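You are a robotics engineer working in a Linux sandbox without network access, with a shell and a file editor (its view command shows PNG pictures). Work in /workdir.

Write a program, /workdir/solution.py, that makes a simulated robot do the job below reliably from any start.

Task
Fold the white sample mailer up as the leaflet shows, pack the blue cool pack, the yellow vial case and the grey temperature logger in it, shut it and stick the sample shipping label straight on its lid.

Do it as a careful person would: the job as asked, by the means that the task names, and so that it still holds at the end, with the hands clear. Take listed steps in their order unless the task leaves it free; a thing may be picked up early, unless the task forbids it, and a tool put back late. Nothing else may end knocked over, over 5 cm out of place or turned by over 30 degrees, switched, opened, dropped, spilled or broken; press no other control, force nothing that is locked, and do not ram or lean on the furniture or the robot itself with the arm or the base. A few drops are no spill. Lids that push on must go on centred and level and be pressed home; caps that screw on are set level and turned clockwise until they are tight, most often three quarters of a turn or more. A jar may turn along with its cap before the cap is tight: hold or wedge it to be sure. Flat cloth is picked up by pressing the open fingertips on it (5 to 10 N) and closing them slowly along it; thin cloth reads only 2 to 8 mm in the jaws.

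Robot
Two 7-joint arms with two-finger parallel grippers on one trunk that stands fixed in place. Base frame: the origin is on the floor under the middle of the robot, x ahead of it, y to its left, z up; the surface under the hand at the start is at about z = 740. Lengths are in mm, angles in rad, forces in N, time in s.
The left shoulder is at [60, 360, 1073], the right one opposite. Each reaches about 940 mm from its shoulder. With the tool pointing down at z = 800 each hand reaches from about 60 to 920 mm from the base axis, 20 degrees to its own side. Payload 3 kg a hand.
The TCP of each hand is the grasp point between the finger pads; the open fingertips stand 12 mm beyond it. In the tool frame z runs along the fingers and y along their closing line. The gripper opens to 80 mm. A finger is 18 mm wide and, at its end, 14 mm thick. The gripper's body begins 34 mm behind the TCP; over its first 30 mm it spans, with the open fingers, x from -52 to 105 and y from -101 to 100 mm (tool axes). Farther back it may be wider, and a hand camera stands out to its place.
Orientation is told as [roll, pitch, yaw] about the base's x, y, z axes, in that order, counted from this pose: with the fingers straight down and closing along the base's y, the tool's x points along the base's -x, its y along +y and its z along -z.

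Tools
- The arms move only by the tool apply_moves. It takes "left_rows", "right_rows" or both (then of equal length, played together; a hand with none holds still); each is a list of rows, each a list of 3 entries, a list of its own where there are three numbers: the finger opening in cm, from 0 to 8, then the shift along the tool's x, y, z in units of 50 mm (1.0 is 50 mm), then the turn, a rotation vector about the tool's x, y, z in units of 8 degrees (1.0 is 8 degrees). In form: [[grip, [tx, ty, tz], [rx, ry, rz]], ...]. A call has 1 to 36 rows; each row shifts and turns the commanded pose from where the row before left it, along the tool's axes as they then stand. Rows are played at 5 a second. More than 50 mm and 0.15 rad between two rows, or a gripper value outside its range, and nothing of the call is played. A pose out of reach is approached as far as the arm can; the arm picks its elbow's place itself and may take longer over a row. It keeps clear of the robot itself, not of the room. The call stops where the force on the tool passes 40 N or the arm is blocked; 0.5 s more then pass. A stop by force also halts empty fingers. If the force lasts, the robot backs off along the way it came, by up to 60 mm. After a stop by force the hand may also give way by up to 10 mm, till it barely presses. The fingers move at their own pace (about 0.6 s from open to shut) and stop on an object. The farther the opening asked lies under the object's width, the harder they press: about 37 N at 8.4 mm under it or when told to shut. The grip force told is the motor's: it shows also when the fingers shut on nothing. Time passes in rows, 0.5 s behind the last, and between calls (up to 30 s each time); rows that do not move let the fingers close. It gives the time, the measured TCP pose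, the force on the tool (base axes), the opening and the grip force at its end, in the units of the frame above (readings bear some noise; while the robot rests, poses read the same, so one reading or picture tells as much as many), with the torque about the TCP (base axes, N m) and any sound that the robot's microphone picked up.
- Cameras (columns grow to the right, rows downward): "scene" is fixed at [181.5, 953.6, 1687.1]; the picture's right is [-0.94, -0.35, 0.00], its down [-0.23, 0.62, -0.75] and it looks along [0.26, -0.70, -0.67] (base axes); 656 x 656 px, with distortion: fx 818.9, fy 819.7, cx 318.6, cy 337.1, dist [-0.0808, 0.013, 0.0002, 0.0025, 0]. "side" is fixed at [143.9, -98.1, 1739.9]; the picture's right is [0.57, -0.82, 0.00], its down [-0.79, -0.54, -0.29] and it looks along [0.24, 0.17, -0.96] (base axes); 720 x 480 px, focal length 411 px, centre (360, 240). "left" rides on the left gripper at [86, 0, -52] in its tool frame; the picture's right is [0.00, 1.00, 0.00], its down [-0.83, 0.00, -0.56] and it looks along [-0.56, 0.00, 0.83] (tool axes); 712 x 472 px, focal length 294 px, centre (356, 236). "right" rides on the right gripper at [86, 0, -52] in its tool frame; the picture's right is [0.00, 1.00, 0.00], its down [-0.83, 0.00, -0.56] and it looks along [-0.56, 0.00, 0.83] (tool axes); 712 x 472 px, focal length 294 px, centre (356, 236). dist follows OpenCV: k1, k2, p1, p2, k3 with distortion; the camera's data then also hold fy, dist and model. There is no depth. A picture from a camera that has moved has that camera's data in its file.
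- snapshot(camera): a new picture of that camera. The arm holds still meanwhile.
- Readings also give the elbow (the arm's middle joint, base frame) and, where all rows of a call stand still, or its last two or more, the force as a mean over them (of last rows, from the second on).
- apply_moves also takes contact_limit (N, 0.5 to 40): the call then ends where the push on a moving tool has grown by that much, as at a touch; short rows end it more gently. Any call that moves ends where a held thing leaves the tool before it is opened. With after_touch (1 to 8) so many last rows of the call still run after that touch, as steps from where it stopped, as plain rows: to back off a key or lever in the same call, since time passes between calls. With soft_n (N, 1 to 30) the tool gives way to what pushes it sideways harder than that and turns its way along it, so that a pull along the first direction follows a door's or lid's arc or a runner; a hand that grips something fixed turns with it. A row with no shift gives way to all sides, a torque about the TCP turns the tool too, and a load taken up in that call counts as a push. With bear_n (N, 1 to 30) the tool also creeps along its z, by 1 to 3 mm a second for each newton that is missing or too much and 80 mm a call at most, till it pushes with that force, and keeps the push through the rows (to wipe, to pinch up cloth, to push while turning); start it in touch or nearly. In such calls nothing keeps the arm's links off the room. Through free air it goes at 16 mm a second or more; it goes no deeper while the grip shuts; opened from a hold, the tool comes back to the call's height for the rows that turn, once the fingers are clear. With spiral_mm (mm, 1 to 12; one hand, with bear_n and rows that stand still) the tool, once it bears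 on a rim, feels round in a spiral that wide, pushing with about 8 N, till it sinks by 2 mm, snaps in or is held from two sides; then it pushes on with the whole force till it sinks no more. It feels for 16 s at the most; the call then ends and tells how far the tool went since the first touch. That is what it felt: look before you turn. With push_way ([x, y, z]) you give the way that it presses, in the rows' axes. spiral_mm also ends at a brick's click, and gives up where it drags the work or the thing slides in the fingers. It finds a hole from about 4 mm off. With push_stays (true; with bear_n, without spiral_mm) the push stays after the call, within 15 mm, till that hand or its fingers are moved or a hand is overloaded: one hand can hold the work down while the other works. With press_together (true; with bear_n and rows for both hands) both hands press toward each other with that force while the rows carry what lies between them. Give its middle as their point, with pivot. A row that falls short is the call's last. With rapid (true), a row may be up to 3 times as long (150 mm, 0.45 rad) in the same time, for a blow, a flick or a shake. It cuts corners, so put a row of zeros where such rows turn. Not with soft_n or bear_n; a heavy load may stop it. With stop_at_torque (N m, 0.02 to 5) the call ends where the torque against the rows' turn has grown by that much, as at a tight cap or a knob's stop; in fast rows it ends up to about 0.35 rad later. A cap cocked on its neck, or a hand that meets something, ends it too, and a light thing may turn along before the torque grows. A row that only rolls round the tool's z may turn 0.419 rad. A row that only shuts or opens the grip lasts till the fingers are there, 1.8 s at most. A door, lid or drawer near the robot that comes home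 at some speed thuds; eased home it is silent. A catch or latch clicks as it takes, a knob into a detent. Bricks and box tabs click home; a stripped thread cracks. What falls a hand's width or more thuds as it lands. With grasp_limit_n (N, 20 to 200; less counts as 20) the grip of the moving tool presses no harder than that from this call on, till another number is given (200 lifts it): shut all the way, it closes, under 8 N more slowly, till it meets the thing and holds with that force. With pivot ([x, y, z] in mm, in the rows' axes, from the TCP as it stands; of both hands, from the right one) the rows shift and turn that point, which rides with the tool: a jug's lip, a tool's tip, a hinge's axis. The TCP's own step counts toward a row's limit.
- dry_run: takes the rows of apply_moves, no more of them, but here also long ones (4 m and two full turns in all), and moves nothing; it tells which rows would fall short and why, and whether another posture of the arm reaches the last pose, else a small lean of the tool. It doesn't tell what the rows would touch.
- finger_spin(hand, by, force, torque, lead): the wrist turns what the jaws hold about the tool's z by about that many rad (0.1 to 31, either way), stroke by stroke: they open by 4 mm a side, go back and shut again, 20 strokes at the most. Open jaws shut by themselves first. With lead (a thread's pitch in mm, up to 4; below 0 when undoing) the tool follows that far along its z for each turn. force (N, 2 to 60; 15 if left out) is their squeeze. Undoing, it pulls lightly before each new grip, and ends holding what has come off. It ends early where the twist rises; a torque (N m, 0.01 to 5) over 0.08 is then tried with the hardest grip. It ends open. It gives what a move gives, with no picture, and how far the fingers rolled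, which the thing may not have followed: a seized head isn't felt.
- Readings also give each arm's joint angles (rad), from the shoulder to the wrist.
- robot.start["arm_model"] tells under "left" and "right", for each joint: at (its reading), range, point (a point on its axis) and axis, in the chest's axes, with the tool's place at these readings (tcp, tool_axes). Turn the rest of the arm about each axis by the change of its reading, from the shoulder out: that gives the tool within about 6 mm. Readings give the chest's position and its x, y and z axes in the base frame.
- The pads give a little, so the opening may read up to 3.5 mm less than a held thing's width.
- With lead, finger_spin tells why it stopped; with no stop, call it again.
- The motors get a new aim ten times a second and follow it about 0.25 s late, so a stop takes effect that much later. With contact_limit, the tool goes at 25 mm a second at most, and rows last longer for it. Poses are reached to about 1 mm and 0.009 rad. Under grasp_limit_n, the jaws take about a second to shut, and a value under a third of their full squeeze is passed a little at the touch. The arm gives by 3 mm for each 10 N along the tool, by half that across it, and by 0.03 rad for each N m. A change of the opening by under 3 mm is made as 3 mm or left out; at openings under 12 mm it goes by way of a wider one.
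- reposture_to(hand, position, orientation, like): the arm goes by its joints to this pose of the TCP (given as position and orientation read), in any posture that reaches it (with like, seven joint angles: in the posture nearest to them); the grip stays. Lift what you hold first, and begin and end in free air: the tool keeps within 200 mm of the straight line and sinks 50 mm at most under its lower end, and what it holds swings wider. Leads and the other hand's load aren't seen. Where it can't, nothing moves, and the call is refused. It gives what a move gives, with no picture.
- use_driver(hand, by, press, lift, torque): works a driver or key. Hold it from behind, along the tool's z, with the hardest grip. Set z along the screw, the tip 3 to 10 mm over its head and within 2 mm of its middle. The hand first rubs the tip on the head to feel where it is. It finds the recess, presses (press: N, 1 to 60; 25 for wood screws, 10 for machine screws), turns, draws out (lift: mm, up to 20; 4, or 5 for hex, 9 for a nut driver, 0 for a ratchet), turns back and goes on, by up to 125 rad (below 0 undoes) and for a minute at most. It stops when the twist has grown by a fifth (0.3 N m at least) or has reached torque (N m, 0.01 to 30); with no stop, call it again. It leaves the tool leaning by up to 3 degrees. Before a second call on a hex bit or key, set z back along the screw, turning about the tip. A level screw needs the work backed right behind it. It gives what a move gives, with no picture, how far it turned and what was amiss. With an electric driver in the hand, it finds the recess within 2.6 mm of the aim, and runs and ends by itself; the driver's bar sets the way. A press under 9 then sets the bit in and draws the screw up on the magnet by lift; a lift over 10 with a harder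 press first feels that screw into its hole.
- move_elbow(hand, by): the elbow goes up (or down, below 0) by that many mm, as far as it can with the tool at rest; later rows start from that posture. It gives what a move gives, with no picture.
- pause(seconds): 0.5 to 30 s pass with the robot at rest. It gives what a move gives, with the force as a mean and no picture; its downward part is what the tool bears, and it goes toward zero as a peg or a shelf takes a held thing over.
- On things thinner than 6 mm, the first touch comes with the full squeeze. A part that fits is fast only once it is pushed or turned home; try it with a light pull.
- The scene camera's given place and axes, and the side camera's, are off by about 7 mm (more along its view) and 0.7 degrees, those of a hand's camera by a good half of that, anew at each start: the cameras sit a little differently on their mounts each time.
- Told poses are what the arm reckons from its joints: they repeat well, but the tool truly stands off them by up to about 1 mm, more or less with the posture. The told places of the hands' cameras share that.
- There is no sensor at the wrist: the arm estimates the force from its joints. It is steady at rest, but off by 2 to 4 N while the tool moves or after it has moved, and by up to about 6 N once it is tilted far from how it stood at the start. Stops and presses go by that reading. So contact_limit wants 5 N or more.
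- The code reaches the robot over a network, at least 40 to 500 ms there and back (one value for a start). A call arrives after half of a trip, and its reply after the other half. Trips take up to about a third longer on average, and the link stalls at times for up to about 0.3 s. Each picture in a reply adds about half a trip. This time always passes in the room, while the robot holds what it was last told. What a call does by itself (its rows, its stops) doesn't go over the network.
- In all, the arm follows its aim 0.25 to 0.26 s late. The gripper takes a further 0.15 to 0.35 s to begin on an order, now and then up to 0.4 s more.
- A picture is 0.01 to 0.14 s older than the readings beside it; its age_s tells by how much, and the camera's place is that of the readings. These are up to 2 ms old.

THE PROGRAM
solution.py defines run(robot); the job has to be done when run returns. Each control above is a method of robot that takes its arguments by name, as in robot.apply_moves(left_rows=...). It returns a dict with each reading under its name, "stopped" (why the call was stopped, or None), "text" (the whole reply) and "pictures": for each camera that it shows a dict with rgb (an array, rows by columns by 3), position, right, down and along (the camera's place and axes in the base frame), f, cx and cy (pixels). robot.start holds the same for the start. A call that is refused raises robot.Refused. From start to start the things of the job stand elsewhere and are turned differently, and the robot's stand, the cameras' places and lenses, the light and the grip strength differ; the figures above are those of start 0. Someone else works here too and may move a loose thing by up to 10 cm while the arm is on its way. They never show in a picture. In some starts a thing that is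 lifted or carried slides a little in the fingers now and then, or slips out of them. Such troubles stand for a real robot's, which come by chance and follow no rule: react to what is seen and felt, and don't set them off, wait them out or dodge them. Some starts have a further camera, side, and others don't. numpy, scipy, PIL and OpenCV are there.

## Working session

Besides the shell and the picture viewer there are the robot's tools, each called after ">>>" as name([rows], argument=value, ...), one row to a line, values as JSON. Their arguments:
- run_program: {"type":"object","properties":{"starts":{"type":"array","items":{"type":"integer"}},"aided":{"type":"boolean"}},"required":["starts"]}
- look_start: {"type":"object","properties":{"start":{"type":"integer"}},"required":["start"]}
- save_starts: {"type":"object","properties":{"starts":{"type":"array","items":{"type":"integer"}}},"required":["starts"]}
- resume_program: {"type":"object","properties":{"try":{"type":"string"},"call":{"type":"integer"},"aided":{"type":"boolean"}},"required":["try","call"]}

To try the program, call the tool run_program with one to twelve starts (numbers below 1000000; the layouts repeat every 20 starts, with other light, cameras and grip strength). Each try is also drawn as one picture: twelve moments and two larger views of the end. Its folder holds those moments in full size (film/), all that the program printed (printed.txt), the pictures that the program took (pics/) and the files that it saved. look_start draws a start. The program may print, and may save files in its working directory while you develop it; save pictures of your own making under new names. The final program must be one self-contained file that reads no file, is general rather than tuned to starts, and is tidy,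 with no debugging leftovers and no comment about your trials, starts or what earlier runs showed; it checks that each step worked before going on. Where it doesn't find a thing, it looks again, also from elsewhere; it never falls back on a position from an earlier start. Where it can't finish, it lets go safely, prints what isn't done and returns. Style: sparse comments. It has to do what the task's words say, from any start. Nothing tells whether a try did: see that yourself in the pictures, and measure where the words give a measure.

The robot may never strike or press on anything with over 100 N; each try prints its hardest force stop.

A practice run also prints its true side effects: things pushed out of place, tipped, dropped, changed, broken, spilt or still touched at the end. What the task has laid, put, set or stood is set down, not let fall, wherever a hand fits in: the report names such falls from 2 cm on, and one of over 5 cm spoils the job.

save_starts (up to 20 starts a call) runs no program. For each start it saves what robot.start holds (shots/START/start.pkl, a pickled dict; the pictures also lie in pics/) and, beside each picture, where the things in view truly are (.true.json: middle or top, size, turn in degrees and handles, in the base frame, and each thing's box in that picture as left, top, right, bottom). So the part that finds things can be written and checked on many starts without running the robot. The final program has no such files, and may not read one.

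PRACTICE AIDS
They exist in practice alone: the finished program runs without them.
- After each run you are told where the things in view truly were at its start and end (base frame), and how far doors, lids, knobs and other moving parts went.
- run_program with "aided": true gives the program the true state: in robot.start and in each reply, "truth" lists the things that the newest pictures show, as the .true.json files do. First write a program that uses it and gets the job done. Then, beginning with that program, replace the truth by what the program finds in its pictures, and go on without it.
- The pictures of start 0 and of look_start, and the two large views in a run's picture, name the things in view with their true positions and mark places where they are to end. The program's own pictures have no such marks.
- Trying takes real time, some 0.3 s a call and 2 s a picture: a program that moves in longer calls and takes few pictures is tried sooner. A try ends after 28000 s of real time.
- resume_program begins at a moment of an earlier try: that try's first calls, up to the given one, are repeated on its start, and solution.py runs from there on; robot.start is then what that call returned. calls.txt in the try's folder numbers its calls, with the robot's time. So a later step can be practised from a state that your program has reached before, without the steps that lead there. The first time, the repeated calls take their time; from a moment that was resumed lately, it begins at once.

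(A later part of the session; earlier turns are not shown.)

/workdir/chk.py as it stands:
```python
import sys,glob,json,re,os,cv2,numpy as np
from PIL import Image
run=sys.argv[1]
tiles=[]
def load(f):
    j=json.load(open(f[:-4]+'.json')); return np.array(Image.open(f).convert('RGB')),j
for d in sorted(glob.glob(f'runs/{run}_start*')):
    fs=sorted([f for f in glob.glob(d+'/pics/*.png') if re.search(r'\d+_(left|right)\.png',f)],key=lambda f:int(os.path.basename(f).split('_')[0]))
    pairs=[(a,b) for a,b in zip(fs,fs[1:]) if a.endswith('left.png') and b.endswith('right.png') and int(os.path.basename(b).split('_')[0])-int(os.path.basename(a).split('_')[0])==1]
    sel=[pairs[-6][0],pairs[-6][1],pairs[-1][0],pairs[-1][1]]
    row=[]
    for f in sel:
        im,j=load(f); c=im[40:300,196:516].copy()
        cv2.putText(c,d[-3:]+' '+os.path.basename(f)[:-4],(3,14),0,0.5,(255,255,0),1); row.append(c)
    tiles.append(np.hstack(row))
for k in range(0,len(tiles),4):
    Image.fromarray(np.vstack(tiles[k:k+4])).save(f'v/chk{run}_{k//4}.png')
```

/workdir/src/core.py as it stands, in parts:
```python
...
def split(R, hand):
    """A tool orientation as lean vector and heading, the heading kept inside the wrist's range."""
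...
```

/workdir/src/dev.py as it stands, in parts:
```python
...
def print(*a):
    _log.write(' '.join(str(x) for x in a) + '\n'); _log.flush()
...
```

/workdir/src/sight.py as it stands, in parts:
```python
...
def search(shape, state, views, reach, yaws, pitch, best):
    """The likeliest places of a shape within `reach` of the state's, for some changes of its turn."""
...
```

View /workdir/v/chk107_0.png

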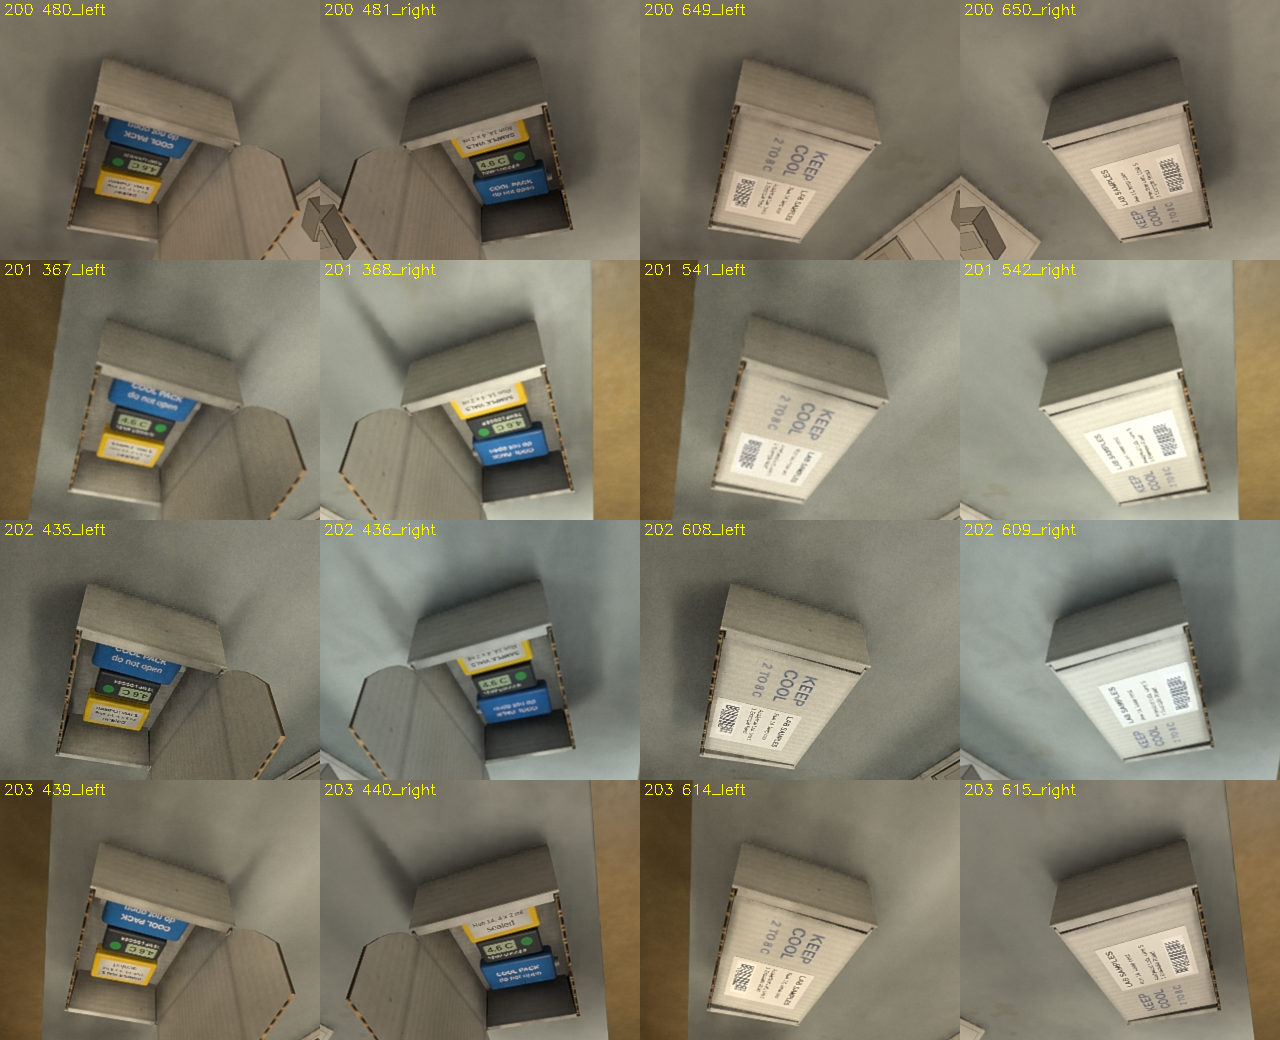

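View /workdir/v/chk107_1.png

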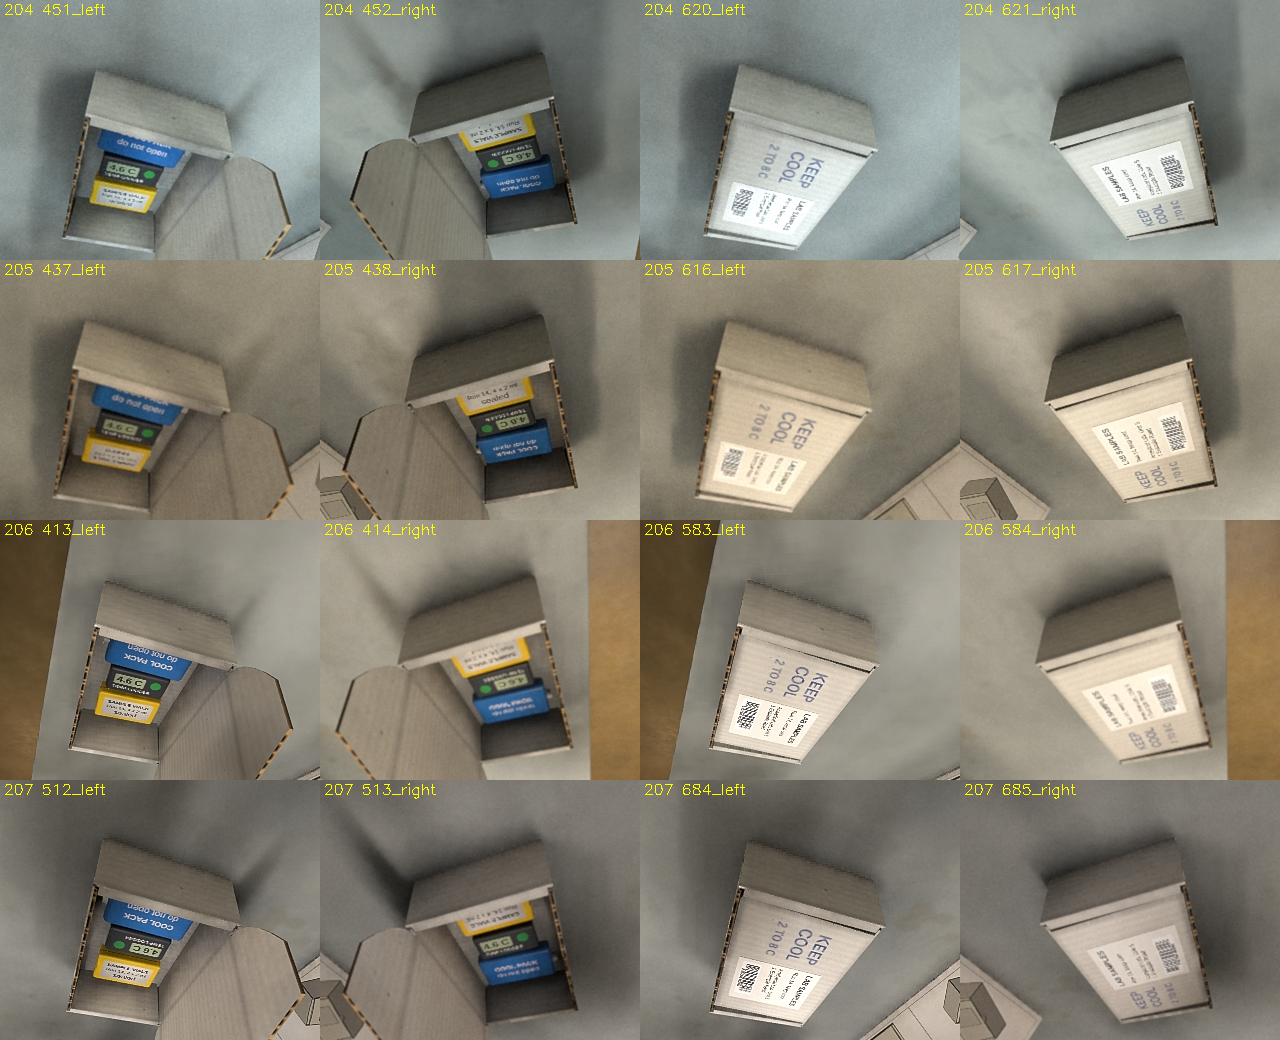

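View /workdir/v/chk107_2.png

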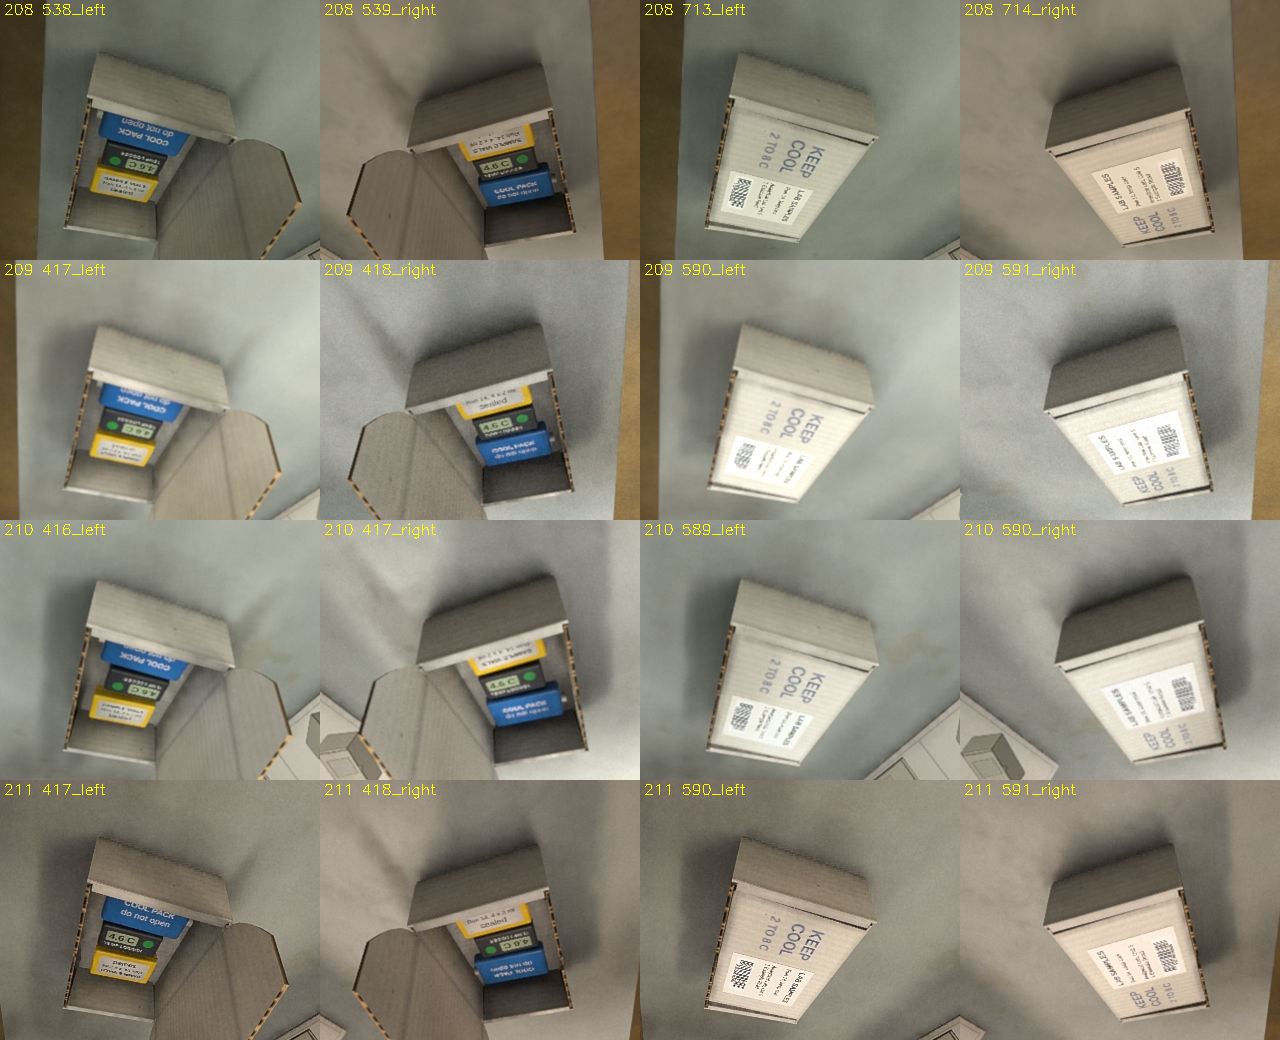

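>>> run_program(starts=[212,213,214,215,216,217,218,219])

```text
start 212: the program ran to its end; ended at 1322 s after 639 calls; force stops 1, the hardest at 40 N; side effects: none; picture: runs/108_start212/film.png
truly, at the start (base frame, mm): white sample mailer middle [388.0, -9.0, 741.0], turned -87.0 degrees; blue cool pack middle [393.0, 365.0, 748.0], turned -131.0 degrees; white sample mailer inside top [392.0, -9.0, 743.0], turned -87.0 degrees; yellow vial case middle [517.0, 300.0, 749.0], turned 43.0 degrees; grey temperature logger middle [356.0, -286.0, 748.0], turned -38.0 degrees; sample shipping label middle [507.0, -257.0, 815.0], turned -81.0 degrees; label feeder middle [549.0, -250.0, 777.0], turned -81.0 degrees; white sample mailer left lid wing middle [553.0, 102.0, 741.0], turned to 0.0 degrees (shut 90.0, open 0.0); white sample mailer left back ear middle [466.0, 110.0, 741.0], turned to 0.0 degrees (shut 90.0, open 0.0); mailer leaflet middle [791.0, 142.0, 873.0], turned -92.0 degrees; white sample mailer left inner wall middle [379.0, 177.0, 741.0], turned to 0.0 degrees (shut 90.0, open 0.0); white sample mailer right lid wing middle [563.0, -104.0, 741.0], turned to 0.0 degrees (shut 90.0, open 0.0); white sample mailer left wall top middle [380.0, 146.0, 741.0], turned to 0.0 degrees (shut 90.0, open 0.0); white sample mailer right back ear middle [478.0, -120.0, 741.0], turned to 0.0 degrees (shut 90.0, open 0.0); white sample mailer left outer wall middle [382.0, 113.0, 741.0], turned to -0.0 degrees (shut 90.0, open 0.0); white sample mailer right inner wall middle [397.0, -195.0, 741.0], turned to 0.0 degrees (shut 90.0, open 0.0)
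truly, at the end (base frame, mm): white sample mailer middle [474.0, 173.0, 741.0], turned -91.0 degrees; blue cool pack middle [472.0, 219.0, 751.0], turned 178.0 degrees; white sample mailer inside top [478.0, 173.0, 743.0], turned -91.0 degrees; yellow vial case middle [471.0, 128.0, 752.0], turned 0.0 degrees; grey temperature logger middle [471.0, 174.0, 751.0], turned -2.0 degrees; sample shipping label middle [470.0, 154.0, 799.0], turned -90.0 degrees; white sample mailer left wall top middle [474.0, 264.0, 799.0], turned to 90.6 degrees (shut 90.0, open 0.0); white sample mailer right wall top middle [473.0, 83.0, 800.0], turned to 89.4 degrees (shut 90.0, open 0.0); white sample mailer left lid wing middle [475.0, 252.0, 776.0], turned to 100.3 degrees (shut 90.0, open 0.0); white sample mailer right lid wing middle [473.0, 93.0, 776.0], turned to 93.1 degrees (shut 90.0, open 0.0); white sample mailer left outer wall middle [475.0, 267.0, 771.0], turned to 89.5 degrees (shut 90.0, open 0.0); white sample mailer left front ear middle [443.0, 264.0, 769.0], turned to 89.5 degrees (shut 90.0, open 0.0); white sample mailer right outer wall middle [473.0, 80.0, 771.0], turned to 89.5 degrees (shut 90.0, open 0.0); white sample mailer left inner wall middle [474.0, 260.0, 771.0], turned to 88.7 degrees (shut 90.0, open 0.0); white sample mailer right front ear middle [441.0, 84.0, 769.0], turned to 89.5 degrees (shut 90.0, open 0.0); white sample mailer right inner wall middle [473.0, 87.0, 771.0], turned to 89.9 degrees (shut 90.0, open 0.0)
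truly, parts that move: white sample mailer left lid wing turns from 90 (shut) to 0 (open) degrees: 0 at the start, 0 to 172 on the way, 100.3 at the end; white sample mailer left back ear turns from 90 (shut) to 0 (open) degrees: 0 at the start, -2.2 to 147.7 on the way, 89.5 at the end; white sample mailer left inner wall turns from 90 (shut) to 0 (open) degrees: 0 at the start, 0 to 110.7 on the way, 88.7 at the end; white sample mailer right lid wing turns from 90 (shut) to 0 (open) degrees: 0 at the start, -2.1 to 157.1 on the way, 93.1 at the end; white sample mailer left wall top turns from 90 (shut) to 0 (open) degrees: 0 at the start, 0 to 99 on the way, 90.6 at the end; white sample mailer right back ear turns from 90 (shut) to 0 (open) degrees: 0 at the start, -2.2 to 147.2 on the way, 89.5 at the end; white sample mailer left outer wall turns from 90 (shut) to 0 (open) degrees: -0 at the start, -0 to 90.1 on the way, 89.5 at the end; white sample mailer right inner wall turns from 90 (shut) to 0 (open) degrees: 0 at the start, 0 to 110.3 on the way, 89.9 at the end
folding the left ears: stopped in row 20 (left hand): the arm was blocked (arm near the other arm); the commanded pose is now the measured one
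The mailer is folded, packed, shut and labelled.

start 213: the program ran to its end; ended at 1207 s after 541 calls; force stops 1, the hardest at 40 N; side effects: none; picture: runs/108_start213/film.png
truly, at the start (base frame, mm): white sample mailer middle [505.0, -28.0, 741.0], turned -120.0 degrees; blue cool pack middle [530.0, 316.0, 748.0], turned 46.0 degrees; white sample mailer inside top [508.0, -30.0, 743.0], turned -120.0 degrees; yellow vial case middle [452.0, 208.0, 749.0], turned -48.0 degrees; grey temperature logger middle [471.0, -446.0, 748.0], turned -97.0 degrees; sample shipping label middle [635.0, -350.0, 815.0], turned -67.0 degrees; white sample mailer left inner wall middle [598.0, 134.0, 741.0], turned to 0.0 degrees (shut 90.0, open 0.0); label feeder middle [674.0, -333.0, 777.0], turned -67.0 degrees; white sample mailer left wall top middle [582.0, 106.0, 741.0], turned to 0.0 degrees (shut 90.0, open 0.0); white sample mailer left outer wall middle [566.0, 78.0, 741.0], turned to -0.0 degrees (shut 90.0, open 0.0); white sample mailer left front ear middle [489.0, 113.0, 741.0], turned to -0.0 degrees (shut 90.0, open 0.0); white sample mailer right lid wing middle [601.0, -203.0, 741.0], turned to 0.0 degrees (shut 90.0, open 0.0); white sample mailer left back ear middle [635.0, 30.0, 741.0], turned to 0.0 degrees (shut 90.0, open 0.0); white sample mailer right back ear middle [521.0, -170.0, 741.0], turned to 0.0 degrees (shut 90.0, open 0.0); white sample mailer right inner wall middle [412.0, -190.0, 741.0], turned to 0.0 degrees (shut 90.0, open 0.0); white sample mailer right wall top middle [428.0, -163.0, 741.0], turned to 0.0 degrees (shut 90.0, open 0.0)
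truly, at the end (base frame, mm): white sample mailer middle [535.0, 53.0, 741.0], turned -91.0 degrees; blue cool pack middle [544.0, 80.0, 751.0], turned -1.0 degrees; white sample mailer inside top [539.0, 53.0, 743.0], turned -91.0 degrees; yellow vial case middle [533.0, -4.0, 752.0], turned -1.0 degrees; grey temperature logger middle [535.0, 37.0, 751.0], turned 179.0 degrees; sample shipping label middle [523.0, 32.0, 798.0], turned -91.0 degrees; white sample mailer left wall top middle [536.0, 143.0, 799.0], turned to 91.3 degrees (shut 90.0, open 0.0); white sample mailer right wall top middle [534.0, -37.0, 800.0], turned to 87.4 degrees (shut 90.0, open 0.0); white sample mailer left lid wing middle [536.0, 131.0, 776.0], turned to 100.5 degrees (shut 90.0, open 0.0); white sample mailer left outer wall middle [536.0, 147.0, 771.0], turned to 89.5 degrees (shut 90.0, open 0.0); white sample mailer right lid wing middle [535.0, -29.0, 776.0], turned to 90.3 degrees (shut 90.0, open 0.0); white sample mailer left front ear middle [504.0, 144.0, 769.0], turned to 89.5 degrees (shut 90.0, open 0.0); white sample mailer left inner wall middle [536.0, 139.0, 771.0], turned to 88.0 degrees (shut 90.0, open 0.0); white sample mailer right outer wall middle [534.0, -40.0, 771.0], turned to 89.5 degrees (shut 90.0, open 0.0); white sample mailer right front ear middle [502.0, -37.0, 769.0], turned to 89.5 degrees (shut 90.0, open 0.0); white sample mailer right inner wall middle [534.0, -33.0, 771.0], turned to 91.9 degrees (shut 90.0, open 0.0)
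truly, parts that move: white sample mailer left inner wall turns from 90 (shut) to 0 (open) degrees: 0 at the start, 0 to 110.9 on the way, 88 at the end; white sample mailer left wall top turns from 90 (shut) to 0 (open) degrees: 0 at the start, 0 to 98.7 on the way, 91.3 at the end; white sample mailer left outer wall turns from 90 (shut) to 0 (open) degrees: -0 at the start, -0 to 90.4 on the way, 89.5 at the end; white sample mailer left front ear turns from 90 (shut) to 0 (open) degrees: -0 at the start, -0.2 to 145 on the way, 89.5 at the end; white sample mailer right lid wing turns from 90 (shut) to 0 (open) degrees: 0 at the start, -1.6 to 158.6 on the way, 90.3 at the end; white sample mailer left back ear turns from 90 (shut) to 0 (open) degrees: 0 at the start, -2.4 to 143.2 on the way, 89.5 at the end; white sample mailer right back ear turns from 90 (shut) to 0 (open) degrees: 0 at the start, -2.4 to 145.1 on the way, 89.5 at the end; white sample mailer right inner wall turns from 90 (shut) to 0 (open) degrees: 0 at the start, 0 to 109 on the way, 91.9 at the end
The mailer is folded, packed, shut and labelled.

start 214: the program ran to its end; ended at 1172 s after 545 calls; force stops 0; side effects: none; picture: runs/108_start214/film.png
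truly, at the start (base frame, mm): white sample mailer middle [459.0, -130.0, 741.0], turned -94.0 degrees; blue cool pack middle [487.0, 257.0, 748.0], turned 22.0 degrees; white sample mailer inside top [463.0, -130.0, 743.0], turned -94.0 degrees; yellow vial case middle [668.0, 120.0, 749.0], turned 42.0 degrees; grey temperature logger middle [394.0, -423.0, 748.0], turned 53.0 degrees; sample shipping label middle [602.0, -366.0, 815.0], turned -66.0 degrees; white sample mailer left inner wall middle [472.0, 57.0, 741.0], turned to 0.0 degrees (shut 90.0, open 0.0); white sample mailer left back ear middle [551.0, -21.0, 741.0], turned to 0.0 degrees (shut 90.0, open 0.0); white sample mailer left wall top middle [470.0, 25.0, 741.0], turned to 0.0 degrees (shut 90.0, open 0.0); white sample mailer left outer wall middle [467.0, -7.0, 741.0], turned to -0.0 degrees (shut 90.0, open 0.0); white sample mailer left lid wing middle [636.0, -39.0, 741.0], turned to 0.0 degrees (shut 90.0, open 0.0); white sample mailer right inner wall middle [445.0, -316.0, 741.0], turned to 0.0 degrees (shut 90.0, open 0.0); label feeder middle [641.0, -348.0, 777.0], turned -66.0 degrees; white sample mailer right wall top middle [447.0, -284.0, 741.0], turned to 0.0 degrees (shut 90.0, open 0.0); white sample mailer left front ear middle [383.0, -9.0, 741.0], turned to -0.0 degrees (shut 90.0, open 0.0); white sample mailer right outer wall middle [450.0, -252.0, 741.0], turned to -0.0 degrees (shut 90.0, open 0.0)
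truly, at the end (base frame, mm): white sample mailer middle [513.0, 31.0, 741.0], turned -91.0 degrees; blue cool pack middle [515.0, 77.0, 751.0], turned -4.0 degrees; white sample mailer inside top [517.0, 31.0, 743.0], turned -91.0 degrees; grey temperature logger middle [511.0, 29.0, 751.0], turned -1.0 degrees; sample shipping label middle [508.0, 12.0, 799.0], turned -91.0 degrees; white sample mailer left wall top middle [514.0, 121.0, 800.0], turned to 89.7 degrees (shut 90.0, open 0.0); white sample mailer right wall top middle [512.0, -59.0, 800.0], turned to 89.3 degrees (shut 90.0, open 0.0); white sample mailer left lid wing middle [514.0, 110.0, 776.0], turned to 98.6 degrees (shut 90.0, open 0.0); white sample mailer left outer wall middle [514.0, 125.0, 771.0], turned to 89.5 degrees (shut 90.0, open 0.0); white sample mailer right lid wing middle [513.0, -49.0, 776.0], turned to 95.2 degrees (shut 90.0, open 0.0); white sample mailer left front ear middle [482.0, 122.0, 769.0], turned to 89.5 degrees (shut 90.0, open 0.0); white sample mailer right outer wall middle [512.0, -62.0, 771.0], turned to 89.5 degrees (shut 90.0, open 0.0); white sample mailer left inner wall middle [514.0, 118.0, 771.0], turned to 89.6 degrees (shut 90.0, open 0.0); white sample mailer right inner wall middle [512.0, -55.0, 771.0], turned to 90.0 degrees (shut 90.0, open 0.0); white sample mailer left back ear middle [545.0, 121.0, 769.0], turned to 89.5 degrees (shut 90.0, open 0.0); white sample mailer lid middle [514.0, 31.0, 797.0], turned to 91.5 degrees (shut 90.0, open 0.0)
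truly, parts that move: white sample mailer left inner wall turns from 90 (shut) to 0 (open) degrees: 0 at the start, 0 to 111.3 on the way, 89.6 at the end; white sample mailer left back ear turns from 90 (shut) to 0 (open) degrees: 0 at the start, -1.7 to 143.4 on the way, 89.5 at the end; white sample mailer left wall top turns from 90 (shut) to 0 (open) degrees: 0 at the start, 0 to 99 on the way, 89.7 at the end; white sample mailer left outer wall turns from 90 (shut) to 0 (open) degrees: -0 at the start, -0 to 90.4 on the way, 89.5 at the end; white sample mailer left lid wing turns from 90 (shut) to 0 (open) degrees: 0 at the start, 0 to 172 on the way, 98.6 at the end; white sample mailer right inner wall turns from 90 (shut) to 0 (open) degrees: 0 at the start, 0 to 107.2 on the way, 90 at the end; white sample mailer right wall top turns from 90 (shut) to 0 (open) degrees: 0 at the start, -0.2 to 89.6 on the way, 89.3 at the end; white sample mailer left front ear turns from 90 (shut) to 0 (open) degrees: -0 at the start, -0.5 to 145.8 on the way, 89.5 at the end
The mailer is folded, packed, shut and labelled.

start 215: the program ran to its end; ended at 1170 s after 541 calls; force stops 0; side effects: none; picture: runs/108_start215/film.png
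truly, at the start (base frame, mm): white sample mailer middle [542.0, -59.0, 741.0], turned -105.0 degrees; blue cool pack middle [492.0, 252.0, 748.0], turned -171.0 degrees; white sample mailer inside top [546.0, -60.0, 743.0], turned -105.0 degrees; yellow vial case middle [753.0, 144.0, 749.0], turned 7.0 degrees; grey temperature logger middle [512.0, -347.0, 748.0], turned 4.0 degrees; sample shipping label middle [775.0, -297.0, 815.0], turned -116.0 degrees; white sample mailer right lid wing middle [680.0, -202.0, 741.0], turned to 0.0 degrees (shut 90.0, open 0.0); white sample mailer right back ear middle [594.0, -191.0, 741.0], turned to 0.0 degrees (shut 90.0, open 0.0); label feeder middle [814.0, -316.0, 777.0], turned -116.0 degrees; white sample mailer right inner wall middle [494.0, -239.0, 741.0], turned to 0.0 degrees (shut 90.0, open 0.0); white sample mailer left front ear middle [490.0, 74.0, 741.0], turned to -0.0 degrees (shut 90.0, open 0.0); white sample mailer left inner wall middle [590.0, 122.0, 741.0], turned to 0.0 degrees (shut 90.0, open 0.0); white sample mailer right wall top middle [502.0, -208.0, 741.0], turned to 0.0 degrees (shut 90.0, open 0.0); white sample mailer left wall top middle [582.0, 91.0, 741.0], turned to 0.0 degrees (shut 90.0, open 0.0); white sample mailer right outer wall middle [511.0, -177.0, 741.0], turned to -0.0 degrees (shut 90.0, open 0.0); white sample mailer left outer wall middle [574.0, 60.0, 741.0], turned to -0.0 degrees (shut 90.0, open 0.0)
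truly, at the end (base frame, mm): white sample mailer middle [493.0, 2.0, 741.0], turned -89.0 degrees; blue cool pack middle [489.0, 46.0, 751.0], turned -179.0 degrees; white sample mailer inside top [497.0, 2.0, 743.0], turned -89.0 degrees; yellow vial case middle [492.0, -45.0, 752.0], turned 1.0 degrees; sample shipping label middle [490.0, -20.0, 799.0], turned -89.0 degrees; white sample mailer left wall top middle [491.0, 92.0, 800.0], turned to 90.2 degrees (shut 90.0, open 0.0); white sample mailer right wall top middle [495.0, -88.0, 799.0], turned to 90.5 degrees (shut 90.0, open 0.0); white sample mailer left lid wing middle [491.0, 81.0, 776.0], turned to 99.7 degrees (shut 90.0, open 0.0); white sample mailer left outer wall middle [490.0, 96.0, 771.0], turned to 89.5 degrees (shut 90.0, open 0.0); white sample mailer right lid wing middle [495.0, -78.0, 776.0], turned to 94.2 degrees (shut 90.0, open 0.0); white sample mailer left front ear middle [459.0, 91.0, 769.0], turned to 89.5 degrees (shut 90.0, open 0.0); white sample mailer left inner wall middle [491.0, 89.0, 771.0], turned to 89.1 degrees (shut 90.0, open 0.0); white sample mailer right outer wall middle [495.0, -91.0, 771.0], turned to 89.5 degrees (shut 90.0, open 0.0); white sample mailer right front ear middle [463.0, -89.0, 769.0], turned to 89.5 degrees (shut 90.0, open 0.0); white sample mailer right inner wall middle [495.0, -84.0, 771.0], turned to 88.8 degrees (shut 90.0, open 0.0); white sample mailer left back ear middle [522.0, 93.0, 769.0], turned to 89.5 degrees (shut 90.0, open 0.0)
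truly, parts that move: white sample mailer right lid wing turns from 90 (shut) to 0 (open) degrees: 0 at the start, 0 to 158.5 on the way, 94.2 at the end; white sample mailer right back ear turns from 90 (shut) to 0 (open) degrees: 0 at the start, -1.6 to 135.1 on the way, 89.5 at the end; white sample mailer right inner wall turns from 90 (shut) to 0 (open) degrees: 0 at the start, 0 to 107.2 on the way, 88.8 at the end; white sample mailer left front ear turns from 90 (shut) to 0 (open) degrees: -0 at the start, -0 to 144.9 on the way, 89.5 at the end; white sample mailer left inner wall turns from 90 (shut) to 0 (open) degrees: 0 at the start, 0 to 109.6 on the way, 89.1 at the end; white sample mailer right wall top turns from 90 (shut) to 0 (open) degrees: 0 at the start, -0.2 to 94.9 on the way, 90.5 at the end; white sample mailer left wall top turns from 90 (shut) to 0 (open) degrees: 0 at the start, 0 to 98.9 on the way, 90.2 at the end; white sample mailer right outer wall turns from 90 (shut) to 0 (open) degrees: -0 at the start, -0 to 90.4 on the way, 89.5 at the end
packing the logger: the fingers missed the logger
The mailer is folded, packed, shut and labelled.

start 216: the program ran to its end; ended at 1224 s after 572 calls; force stops 0; side effects: none; picture: runs/108_start216/film.png
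truly, at the start (base frame, mm): white sample mailer middle [650.0, -53.0, 741.0], turned 125.0 degrees; blue cool pack middle [537.0, 243.0, 748.0], turned 101.0 degrees; white sample mailer inside top [647.0, -55.0, 743.0], turned 125.0 degrees; yellow vial case middle [817.0, 65.0, 749.0], turned -72.0 degrees; grey temperature logger middle [517.0, -356.0, 748.0], turned -107.0 degrees; sample shipping label middle [654.0, -437.0, 815.0], turned -64.0 degrees; label feeder middle [693.0, -419.0, 777.0], turned -64.0 degrees; white sample mailer right inner wall middle [544.0, 100.0, 741.0], turned to 0.0 degrees (shut 90.0, open 0.0); white sample mailer right front ear middle [654.0, 89.0, 741.0], turned to -0.0 degrees (shut 90.0, open 0.0); white sample mailer right wall top middle [562.0, 74.0, 741.0], turned to 0.0 degrees (shut 90.0, open 0.0); white sample mailer right outer wall middle [581.0, 48.0, 741.0], turned to -0.0 degrees (shut 90.0, open 0.0); white sample mailer left lid wing middle [569.0, -235.0, 741.0], turned to 0.0 degrees (shut 90.0, open 0.0); white sample mailer left back ear middle [647.0, -195.0, 741.0], turned to 0.0 degrees (shut 90.0, open 0.0); white sample mailer right back ear middle [516.0, -7.0, 741.0], turned to 0.0 degrees (shut 90.0, open 0.0); white sample mailer front wall middle [720.0, -4.0, 741.0], turned to 0.0 degrees (shut 90.0, open 0.0); white sample mailer left inner wall middle [757.0, -206.0, 741.0], turned to 0.0 degrees (shut 90.0, open 0.0)
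truly, at the end (base frame, mm): white sample mailer middle [485.0, -34.0, 741.0], turned -91.0 degrees; white sample mailer inside top [489.0, -34.0, 743.0], turned -91.0 degrees; yellow vial case middle [479.0, -80.0, 752.0], turned -2.0 degrees; grey temperature logger middle [486.0, -35.0, 751.0], turned 178.0 degrees; sample shipping label middle [483.0, -53.0, 799.0], turned -91.0 degrees; white sample mailer left wall top middle [487.0, 56.0, 800.0], turned to 90.4 degrees (shut 90.0, open 0.0); white sample mailer right wall top middle [483.0, -124.0, 800.0], turned to 89.9 degrees (shut 90.0, open 0.0); white sample mailer right lid wing middle [484.0, -116.0, 776.0], turned to 89.8 degrees (shut 90.0, open 0.0); white sample mailer left lid wing middle [487.0, 44.0, 776.0], turned to 99.6 degrees (shut 90.0, open 0.0); white sample mailer left outer wall middle [487.0, 60.0, 771.0], turned to 89.5 degrees (shut 90.0, open 0.0); white sample mailer right outer wall middle [483.0, -127.0, 771.0], turned to 89.5 degrees (shut 90.0, open 0.0); white sample mailer left front ear middle [455.0, 57.0, 769.0], turned to 89.5 degrees (shut 90.0, open 0.0); white sample mailer right front ear middle [451.0, -123.0, 769.0], turned to 89.5 degrees (shut 90.0, open 0.0); white sample mailer left inner wall middle [487.0, 52.0, 771.0], turned to 88.9 degrees (shut 90.0, open 0.0); white sample mailer right inner wall middle [483.0, -120.0, 771.0], turned to 89.4 degrees (shut 90.0, open 0.0); white sample mailer left back ear middle [518.0, 56.0, 769.0], turned to 89.5 degrees (shut 90.0, open 0.0)
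truly, parts that move: white sample mailer right inner wall turns from 90 (shut) to 0 (open) degrees: 0 at the start, 0 to 107.1 on the way, 89.4 at the end; white sample mailer right front ear turns from 90 (shut) to 0 (open) degrees: -0 at the start, -0 to 144.7 on the way, 89.5 at the end; white sample mailer right wall top turns from 90 (shut) to 0 (open) degrees: 0 at the start, -0.2 to 99.2 on the way, 89.9 at the end; white sample mailer right outer wall turns from 90 (shut) to 0 (open) degrees: -0 at the start, -0 to 90.4 on the way, 89.5 at the end; white sample mailer left lid wing turns from 90 (shut) to 0 (open) degrees: 0 at the start, 0 to 172 on the way, 99.6 at the end; white sample mailer left back ear turns from 90 (shut) to 0 (open) degrees: 0 at the start, -1.9 to 143.8 on the way, 89.5 at the end; white sample mailer right back ear turns from 90 (shut) to 0 (open) degrees: 0 at the start, -1.9 to 145.8 on the way, 89.5 at the end; white sample mailer front wall turns from 90 (shut) to 0 (open) degrees: 0 at the start, 0 to 129.4 on the way, 89.4 at the end
The mailer is folded, packed, shut and labelled.

start 217: the program ran to its end; ended at 1308 s after 543 calls; force stops 0; side effects: none; picture: runs/108_start217/film.png
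truly, at the start (base frame, mm): white sample mailer middle [437.0, 33.0, 741.0], turned -90.0 degrees; blue cool pack middle [693.0, 344.0, 748.0], turned 105.0 degrees; white sample mailer inside top [441.0, 33.0, 743.0], turned -90.0 degrees; yellow vial case middle [604.0, 224.0, 749.0], turned 27.0 degrees; grey temperature logger middle [412.0, -343.0, 748.0], turned 36.0 degrees; sample shipping label middle [666.0, -287.0, 815.0], turned -73.0 degrees; label feeder middle [707.0, -274.0, 777.0], turned -73.0 degrees; white sample mailer left inner wall middle [438.0, 220.0, 741.0], turned to 0.0 degrees (shut 90.0, open 0.0); white sample mailer left wall top middle [438.0, 188.0, 741.0], turned to 0.0 degrees (shut 90.0, open 0.0); white sample mailer left outer wall middle [438.0, 156.0, 741.0], turned to -0.0 degrees (shut 90.0, open 0.0); white sample mailer left back ear middle [522.0, 148.0, 741.0], turned to 0.0 degrees (shut 90.0, open 0.0); white sample mailer left front ear middle [353.0, 148.0, 741.0], turned to -0.0 degrees (shut 90.0, open 0.0); white sample mailer left lid wing middle [608.0, 136.0, 741.0], turned to 0.0 degrees (shut 90.0, open 0.0); white sample mailer back wall middle [523.0, 33.0, 741.0], turned to -0.0 degrees (shut 90.0, open 0.0); white sample mailer right lid wing middle [608.0, -70.0, 741.0], turned to 0.0 degrees (shut 90.0, open 0.0); white sample mailer lid middle [607.0, 33.0, 741.0], turned to -0.0 degrees (shut 90.0, open 0.0)
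truly, at the end (base frame, mm): white sample mailer middle [555.0, 110.0, 741.0], turned -89.0 degrees; blue cool pack middle [553.0, 155.0, 751.0], turned 178.0 degrees; white sample mailer inside top [559.0, 110.0, 743.0], turned -89.0 degrees; yellow vial case middle [556.0, 59.0, 752.0], turned 0.0 degrees; grey temperature logger middle [555.0, 107.0, 751.0], turned -1.0 degrees; sample shipping label middle [552.0, 88.0, 799.0], turned -89.0 degrees; white sample mailer left wall top middle [554.0, 200.0, 800.0], turned to 89.1 degrees (shut 90.0, open 0.0); white sample mailer right wall top middle [556.0, 19.0, 800.0], turned to 90.4 degrees (shut 90.0, open 0.0); white sample mailer left lid wing middle [555.0, 188.0, 776.0], turned to 100.5 degrees (shut 90.0, open 0.0); white sample mailer left outer wall middle [554.0, 203.0, 771.0], turned to 89.5 degrees (shut 90.0, open 0.0); white sample mailer right lid wing middle [557.0, 29.0, 776.0], turned to 92.3 degrees (shut 90.0, open 0.0); white sample mailer left front ear middle [522.0, 199.0, 769.0], turned to 89.5 degrees (shut 90.0, open 0.0); white sample mailer left inner wall middle [554.0, 196.0, 771.0], turned to 90.2 degrees (shut 90.0, open 0.0); white sample mailer right outer wall middle [556.0, 16.0, 771.0], turned to 89.5 degrees (shut 90.0, open 0.0); white sample mailer right front ear middle [524.0, 19.0, 769.0], turned to 89.5 degrees (shut 90.0, open 0.0); white sample mailer right inner wall middle [556.0, 23.0, 771.0], turned to 88.9 degrees (shut 90.0, open 0.0)
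truly, parts that move: white sample mailer left inner wall turns from 90 (shut) to 0 (open) degrees: 0 at the start, 0 to 111.4 on the way, 90.2 at the end; white sample mailer left wall top turns from 90 (shut) to 0 (open) degrees: 0 at the start, 0 to 98.5 on the way, 89.1 at the end; white sample mailer left outer wall turns from 90 (shut) to 0 (open) degrees: -0 at the start, -0 to 90.4 on the way, 89.5 at the end; white sample mailer left back ear turns from 90 (shut) to 0 (open) degrees: 0 at the start, -1.8 to 147.6 on the way, 89.5 at the end; white sample mailer left front ear turns from 90 (shut) to 0 (open) degrees: -0 at the start, -0.3 to 145.8 on the way, 89.5 at the end; white sample mailer left lid wing turns from 90 (shut) to 0 (open) degrees: 0 at the start, 0 to 172 on the way, 100.5 at the end; white sample mailer back wall turns from 90 (shut) to 0 (open) degrees: -0 at the start, -0 to 91.8 on the way, 90.9 at the end; white sample mailer right lid wing turns from 90 (shut) to 0 (open) degrees: 0 at the start, -2 to 157.4 on the way, 92.3 at the end
The mailer is folded, packed, shut and labelled.

start 218: the program ran to its end; ended at 1219 s after 591 calls; force stops 1, the hardest at 40 N; side effects: none; picture: runs/108_start218/film.png
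truly, at the start (base frame, mm): white sample mailer middle [536.0, 30.0, 741.0], turned -65.0 degrees; blue cool pack middle [498.0, 329.0, 748.0], turned -137.0 degrees; white sample mailer inside top [540.0, 32.0, 743.0], turned -65.0 degrees; yellow vial case middle [685.0, 307.0, 749.0], turned 175.0 degrees; grey temperature logger middle [555.0, -250.0, 748.0], turned -26.0 degrees; sample shipping label middle [671.0, -290.0, 815.0], turned -65.0 degrees; white sample mailer right front ear middle [508.0, -109.0, 741.0], turned to -0.0 degrees (shut 90.0, open 0.0); white sample mailer right inner wall middle [615.0, -139.0, 741.0], turned to 0.0 degrees (shut 90.0, open 0.0); white sample mailer right wall top middle [602.0, -110.0, 741.0], turned to 0.0 degrees (shut 90.0, open 0.0); white sample mailer right outer wall middle [588.0, -80.0, 741.0], turned to -0.0 degrees (shut 90.0, open 0.0); label feeder middle [710.0, -272.0, 777.0], turned -65.0 degrees; white sample mailer front wall middle [459.0, -6.0, 741.0], turned to 0.0 degrees (shut 90.0, open 0.0); white sample mailer right back ear middle [661.0, -38.0, 741.0], turned to 0.0 degrees (shut 90.0, open 0.0); white sample mailer left lid wing middle [646.0, 196.0, 741.0], turned to 0.0 degrees (shut 90.0, open 0.0); white sample mailer left back ear middle [563.0, 170.0, 741.0], turned to 0.0 degrees (shut 90.0, open 0.0); white sample mailer back wall middle [613.0, 67.0, 741.0], turned to -0.0 degrees (shut 90.0, open 0.0)
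truly, at the end (base frame, mm): white sample mailer middle [547.0, 113.0, 741.0], turned -93.0 degrees; blue cool pack middle [556.0, 159.0, 751.0], turned 174.0 degrees; white sample mailer inside top [551.0, 113.0, 743.0], turned -93.0 degrees; yellow vial case middle [552.0, 64.0, 752.0], turned 175.0 degrees; sample shipping label middle [545.0, 93.0, 799.0], turned -94.0 degrees; white sample mailer left wall top middle [552.0, 203.0, 799.0], turned to 93.7 degrees (shut 90.0, open 0.0); white sample mailer right wall top middle [542.0, 23.0, 800.0], turned to 87.3 degrees (shut 90.0, open 0.0); white sample mailer left lid wing middle [552.0, 192.0, 776.0], turned to 98.7 degrees (shut 90.0, open 0.0); white sample mailer left outer wall middle [553.0, 207.0, 771.0], turned to 89.5 degrees (shut 90.0, open 0.0); white sample mailer left front ear middle [521.0, 205.0, 769.0], turned to 89.5 degrees (shut 90.0, open 0.0); white sample mailer right lid wing middle [544.0, 34.0, 776.0], turned to 95.7 degrees (shut 90.0, open 0.0); white sample mailer left inner wall middle [552.0, 200.0, 771.0], turned to 85.6 degrees (shut 90.0, open 0.0); white sample mailer right outer wall middle [542.0, 20.0, 771.0], turned to 89.5 degrees (shut 90.0, open 0.0); white sample mailer right front ear middle [511.0, 25.0, 769.0], turned to 89.5 degrees (shut 90.0, open 0.0); white sample mailer right inner wall middle [543.0, 27.0, 771.0], turned to 92.0 degrees (shut 90.0, open 0.0); white sample mailer left back ear middle [584.0, 202.0, 769.0], turned to 89.5 degrees (shut 90.0, open 0.0)
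truly, parts that move: white sample mailer right front ear turns from 90 (shut) to 0 (open) degrees: -0 at the start, -0 to 149 on the way, 89.5 at the end; white sample mailer right inner wall turns from 90 (shut) to 0 (open) degrees: 0 at the start, 0 to 110.1 on the way, 92 at the end; white sample mailer right wall top turns from 90 (shut) to 0 (open) degrees: 0 at the start, -0.2 to 92.4 on the way, 87.3 at the end; white sample mailer right outer wall turns from 90 (shut) to 0 (open) degrees: -0 at the start, -0 to 90.5 on the way, 89.5 at the end; white sample mailer front wall turns from 90 (shut) to 0 (open) degrees: 0 at the start, 0 to 133.6 on the way, 89.4 at the end; white sample mailer right back ear turns from 90 (shut) to 0 (open) degrees: 0 at the start, -1.8 to 144.8 on the way, 89.5 at the end; white sample mailer left lid wing turns from 90 (shut) to 0 (open) degrees: 0 at the start, 0 to 172 on the way, 98.7 at the end; white sample mailer left back ear turns from 90 (shut) to 0 (open) degrees: 0 at the start, -1.8 to 144.4 on the way, 89.5 at the end
clearing the bench: the load slipped out of the fingers
clearing the bench: the fingers missed the vial case
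packing the vial case: the load slipped out of the fingers
folding the right wing: stopped in row 1 (left hand): the force on the tool passed its limit at 40 N (the readings are from after the stop); the commanded pose is now the measured one
The mailer is folded, packed, shut and labelled.

start 219: the program ran to its end; ended at 1191 s after 542 calls; force stops 0; side effects: none; picture: runs/108_start219/film.png
truly, at the start (base frame, mm): white sample mailer middle [460.0, -79.0, 741.0], turned -113.0 degrees; blue cool pack middle [451.0, 214.0, 748.0], turned -174.0 degrees; white sample mailer inside top [463.0, -81.0, 743.0], turned -113.0 degrees; yellow vial case middle [619.0, 245.0, 749.0], turned 21.0 degrees; grey temperature logger middle [472.0, -433.0, 748.0], turned -126.0 degrees; sample shipping label middle [618.0, -394.0, 815.0], turned -78.0 degrees; white sample mailer left front ear middle [427.0, 60.0, 741.0], turned to -0.0 degrees (shut 90.0, open 0.0); white sample mailer left outer wall middle [508.0, 34.0, 741.0], turned to -0.0 degrees (shut 90.0, open 0.0); white sample mailer front wall middle [381.0, -46.0, 741.0], turned to 0.0 degrees (shut 90.0, open 0.0); white sample mailer left wall top middle [520.0, 63.0, 741.0], turned to 0.0 degrees (shut 90.0, open 0.0); label feeder middle [660.0, -385.0, 777.0], turned -78.0 degrees; white sample mailer left inner wall middle [533.0, 93.0, 741.0], turned to 0.0 degrees (shut 90.0, open 0.0); white sample mailer left back ear middle [582.0, -6.0, 741.0], turned to 0.0 degrees (shut 90.0, open 0.0); white sample mailer right lid wing middle [576.0, -241.0, 741.0], turned to 0.0 degrees (shut 90.0, open 0.0); white sample mailer right back ear middle [492.0, -218.0,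 741.0], turned to 0.0 degrees (shut 90.0, open 0.0); white sample mailer back wall middle [538.0, -113.0, 741.0], turned to -0.0 degrees (shut 90.0, open 0.0)
truly, at the end (base frame, mm): white sample mailer middle [483.0, -5.0, 741.0], turned -91.0 degrees; white sample mailer inside top [487.0, -5.0, 743.0], turned -91.0 degrees; yellow vial case middle [479.0, -50.0, 752.0], turned -1.0 degrees; grey temperature logger middle [482.0, -6.0, 751.0], turned 179.0 degrees; sample shipping label middle [480.0, -24.0, 799.0], turned -91.0 degrees; white sample mailer left wall top middle [485.0, 85.0, 799.0], turned to 90.6 degrees (shut 90.0, open 0.0); white sample mailer right wall top middle [481.0, -95.0, 800.0], turned to 89.3 degrees (shut 90.0, open 0.0); white sample mailer left lid wing middle [485.0, 73.0, 776.0], turned to 99.9 degrees (shut 90.0, open 0.0); white sample mailer right lid wing middle [482.0, -86.0, 776.0], turned to 93.8 degrees (shut 90.0, open 0.0); white sample mailer left outer wall middle [485.0, 88.0, 771.0], turned to 89.5 degrees (shut 90.0, open 0.0); white sample mailer right outer wall middle [481.0, -99.0, 771.0], turned to 89.5 degrees (shut 90.0, open 0.0); white sample mailer left front ear middle [453.0, 85.0, 769.0], turned to 89.5 degrees (shut 90.0, open 0.0); white sample mailer right front ear middle [449.0, -95.0, 769.0], turned to 89.5 degrees (shut 90.0, open 0.0); white sample mailer left inner wall middle [485.0, 81.0, 771.0], turned to 88.7 degrees (shut 90.0, open 0.0); white sample mailer right inner wall middle [481.0, -92.0, 771.0], turned to 90.0 degrees (shut 90.0, open 0.0); white sample mailer left back ear middle [516.0, 84.0, 769.0], turned to 89.5 degrees (shut 90.0, open 0.0)
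truly, parts that move: white sample mailer left front ear turns from 90 (shut) to 0 (open) degrees: -0 at the start, -0.1 to 148.8 on the way, 89.5 at the end; white sample mailer left outer wall turns from 90 (shut) to 0 (open) degrees: -0 at the start, -0 to 90.4 on the way, 89.5 at the end; white sample mailer front wall turns from 90 (shut) to 0 (open) degrees: 0 at the start, 0 to 129.6 on the way, 89.4 at the end; white sample mailer left wall top turns from 90 (shut) to 0 (open) degrees: 0 at the start, 0 to 98.4 on the way, 90.6 at the end; white sample mailer left inner wall turns from 90 (shut) to 0 (open) degrees: 0 at the start, 0 to 110.1 on the way, 88.7 at the end; white sample mailer left back ear turns from 90 (shut) to 0 (open) degrees: 0 at the start, -2.1 to 144.1 on the way, 89.5 at the end; white sample mailer right lid wing turns from 90 (shut) to 0 (open) degrees: 0 at the start, -0.8 to 159.2 on the way, 93.8 at the end; white sample mailer right back ear turns from 90 (shut) to 0 (open) degrees: 0 at the start, -2.1 to 144.5 on the way, 89.5 at the end
The mailer is folded, packed, shut and labelled.
```

```bash
cd /workdir; ls v | grep -i leaf; cmp solution.py old/final_107.py && echo same
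```

```text
same
```

```bash
cd /workdir && python3 chk.py 108; cat runs/108_start213/printed.txt; grep -il 'thud' runs/10[78]_start*/printed.txt runs/10[78]_start*/calls.txt; python3 - <<'E'
import glob,os,re
from PIL import Image
d='runs/108_start213'
fs=sorted([f for f in glob.glob(d+'/pics/*.png') if re.search(r'\d+_(left|right)\.png',f)],key=lambda f:int(os.path.basename(f).split('_')[0]))
print([os.path.basename(f) for f in fs[-22:]])
ims=[Image.open(f).convert('RGB').crop((206,40,506,280)).resize((750,600),Image.LANCZOS) for f in fs[-2:]]
o=Image.new('RGB',(1500,600)); o.paste(ims[0],(0,0)); o.paste(ims[1],(750,0)); o.save('v/z213.png')
E
```

```text
The mailer is folded, packed, shut and labelled.
['379_left.png', '394_left.png', '395_right.png', '401_right.png', '414_left.png', '415_right.png', '421_left.png', '442_left.png', '443_right.png', '449_right.png', '473_left.png', '474_right.png', '506_left.png', '507_right.png', '511_right.png', '535_left.png', '538_left.png', '554_left.png', '557_left.png', '558_right.png', '596_left.png', '597_right.png']
```

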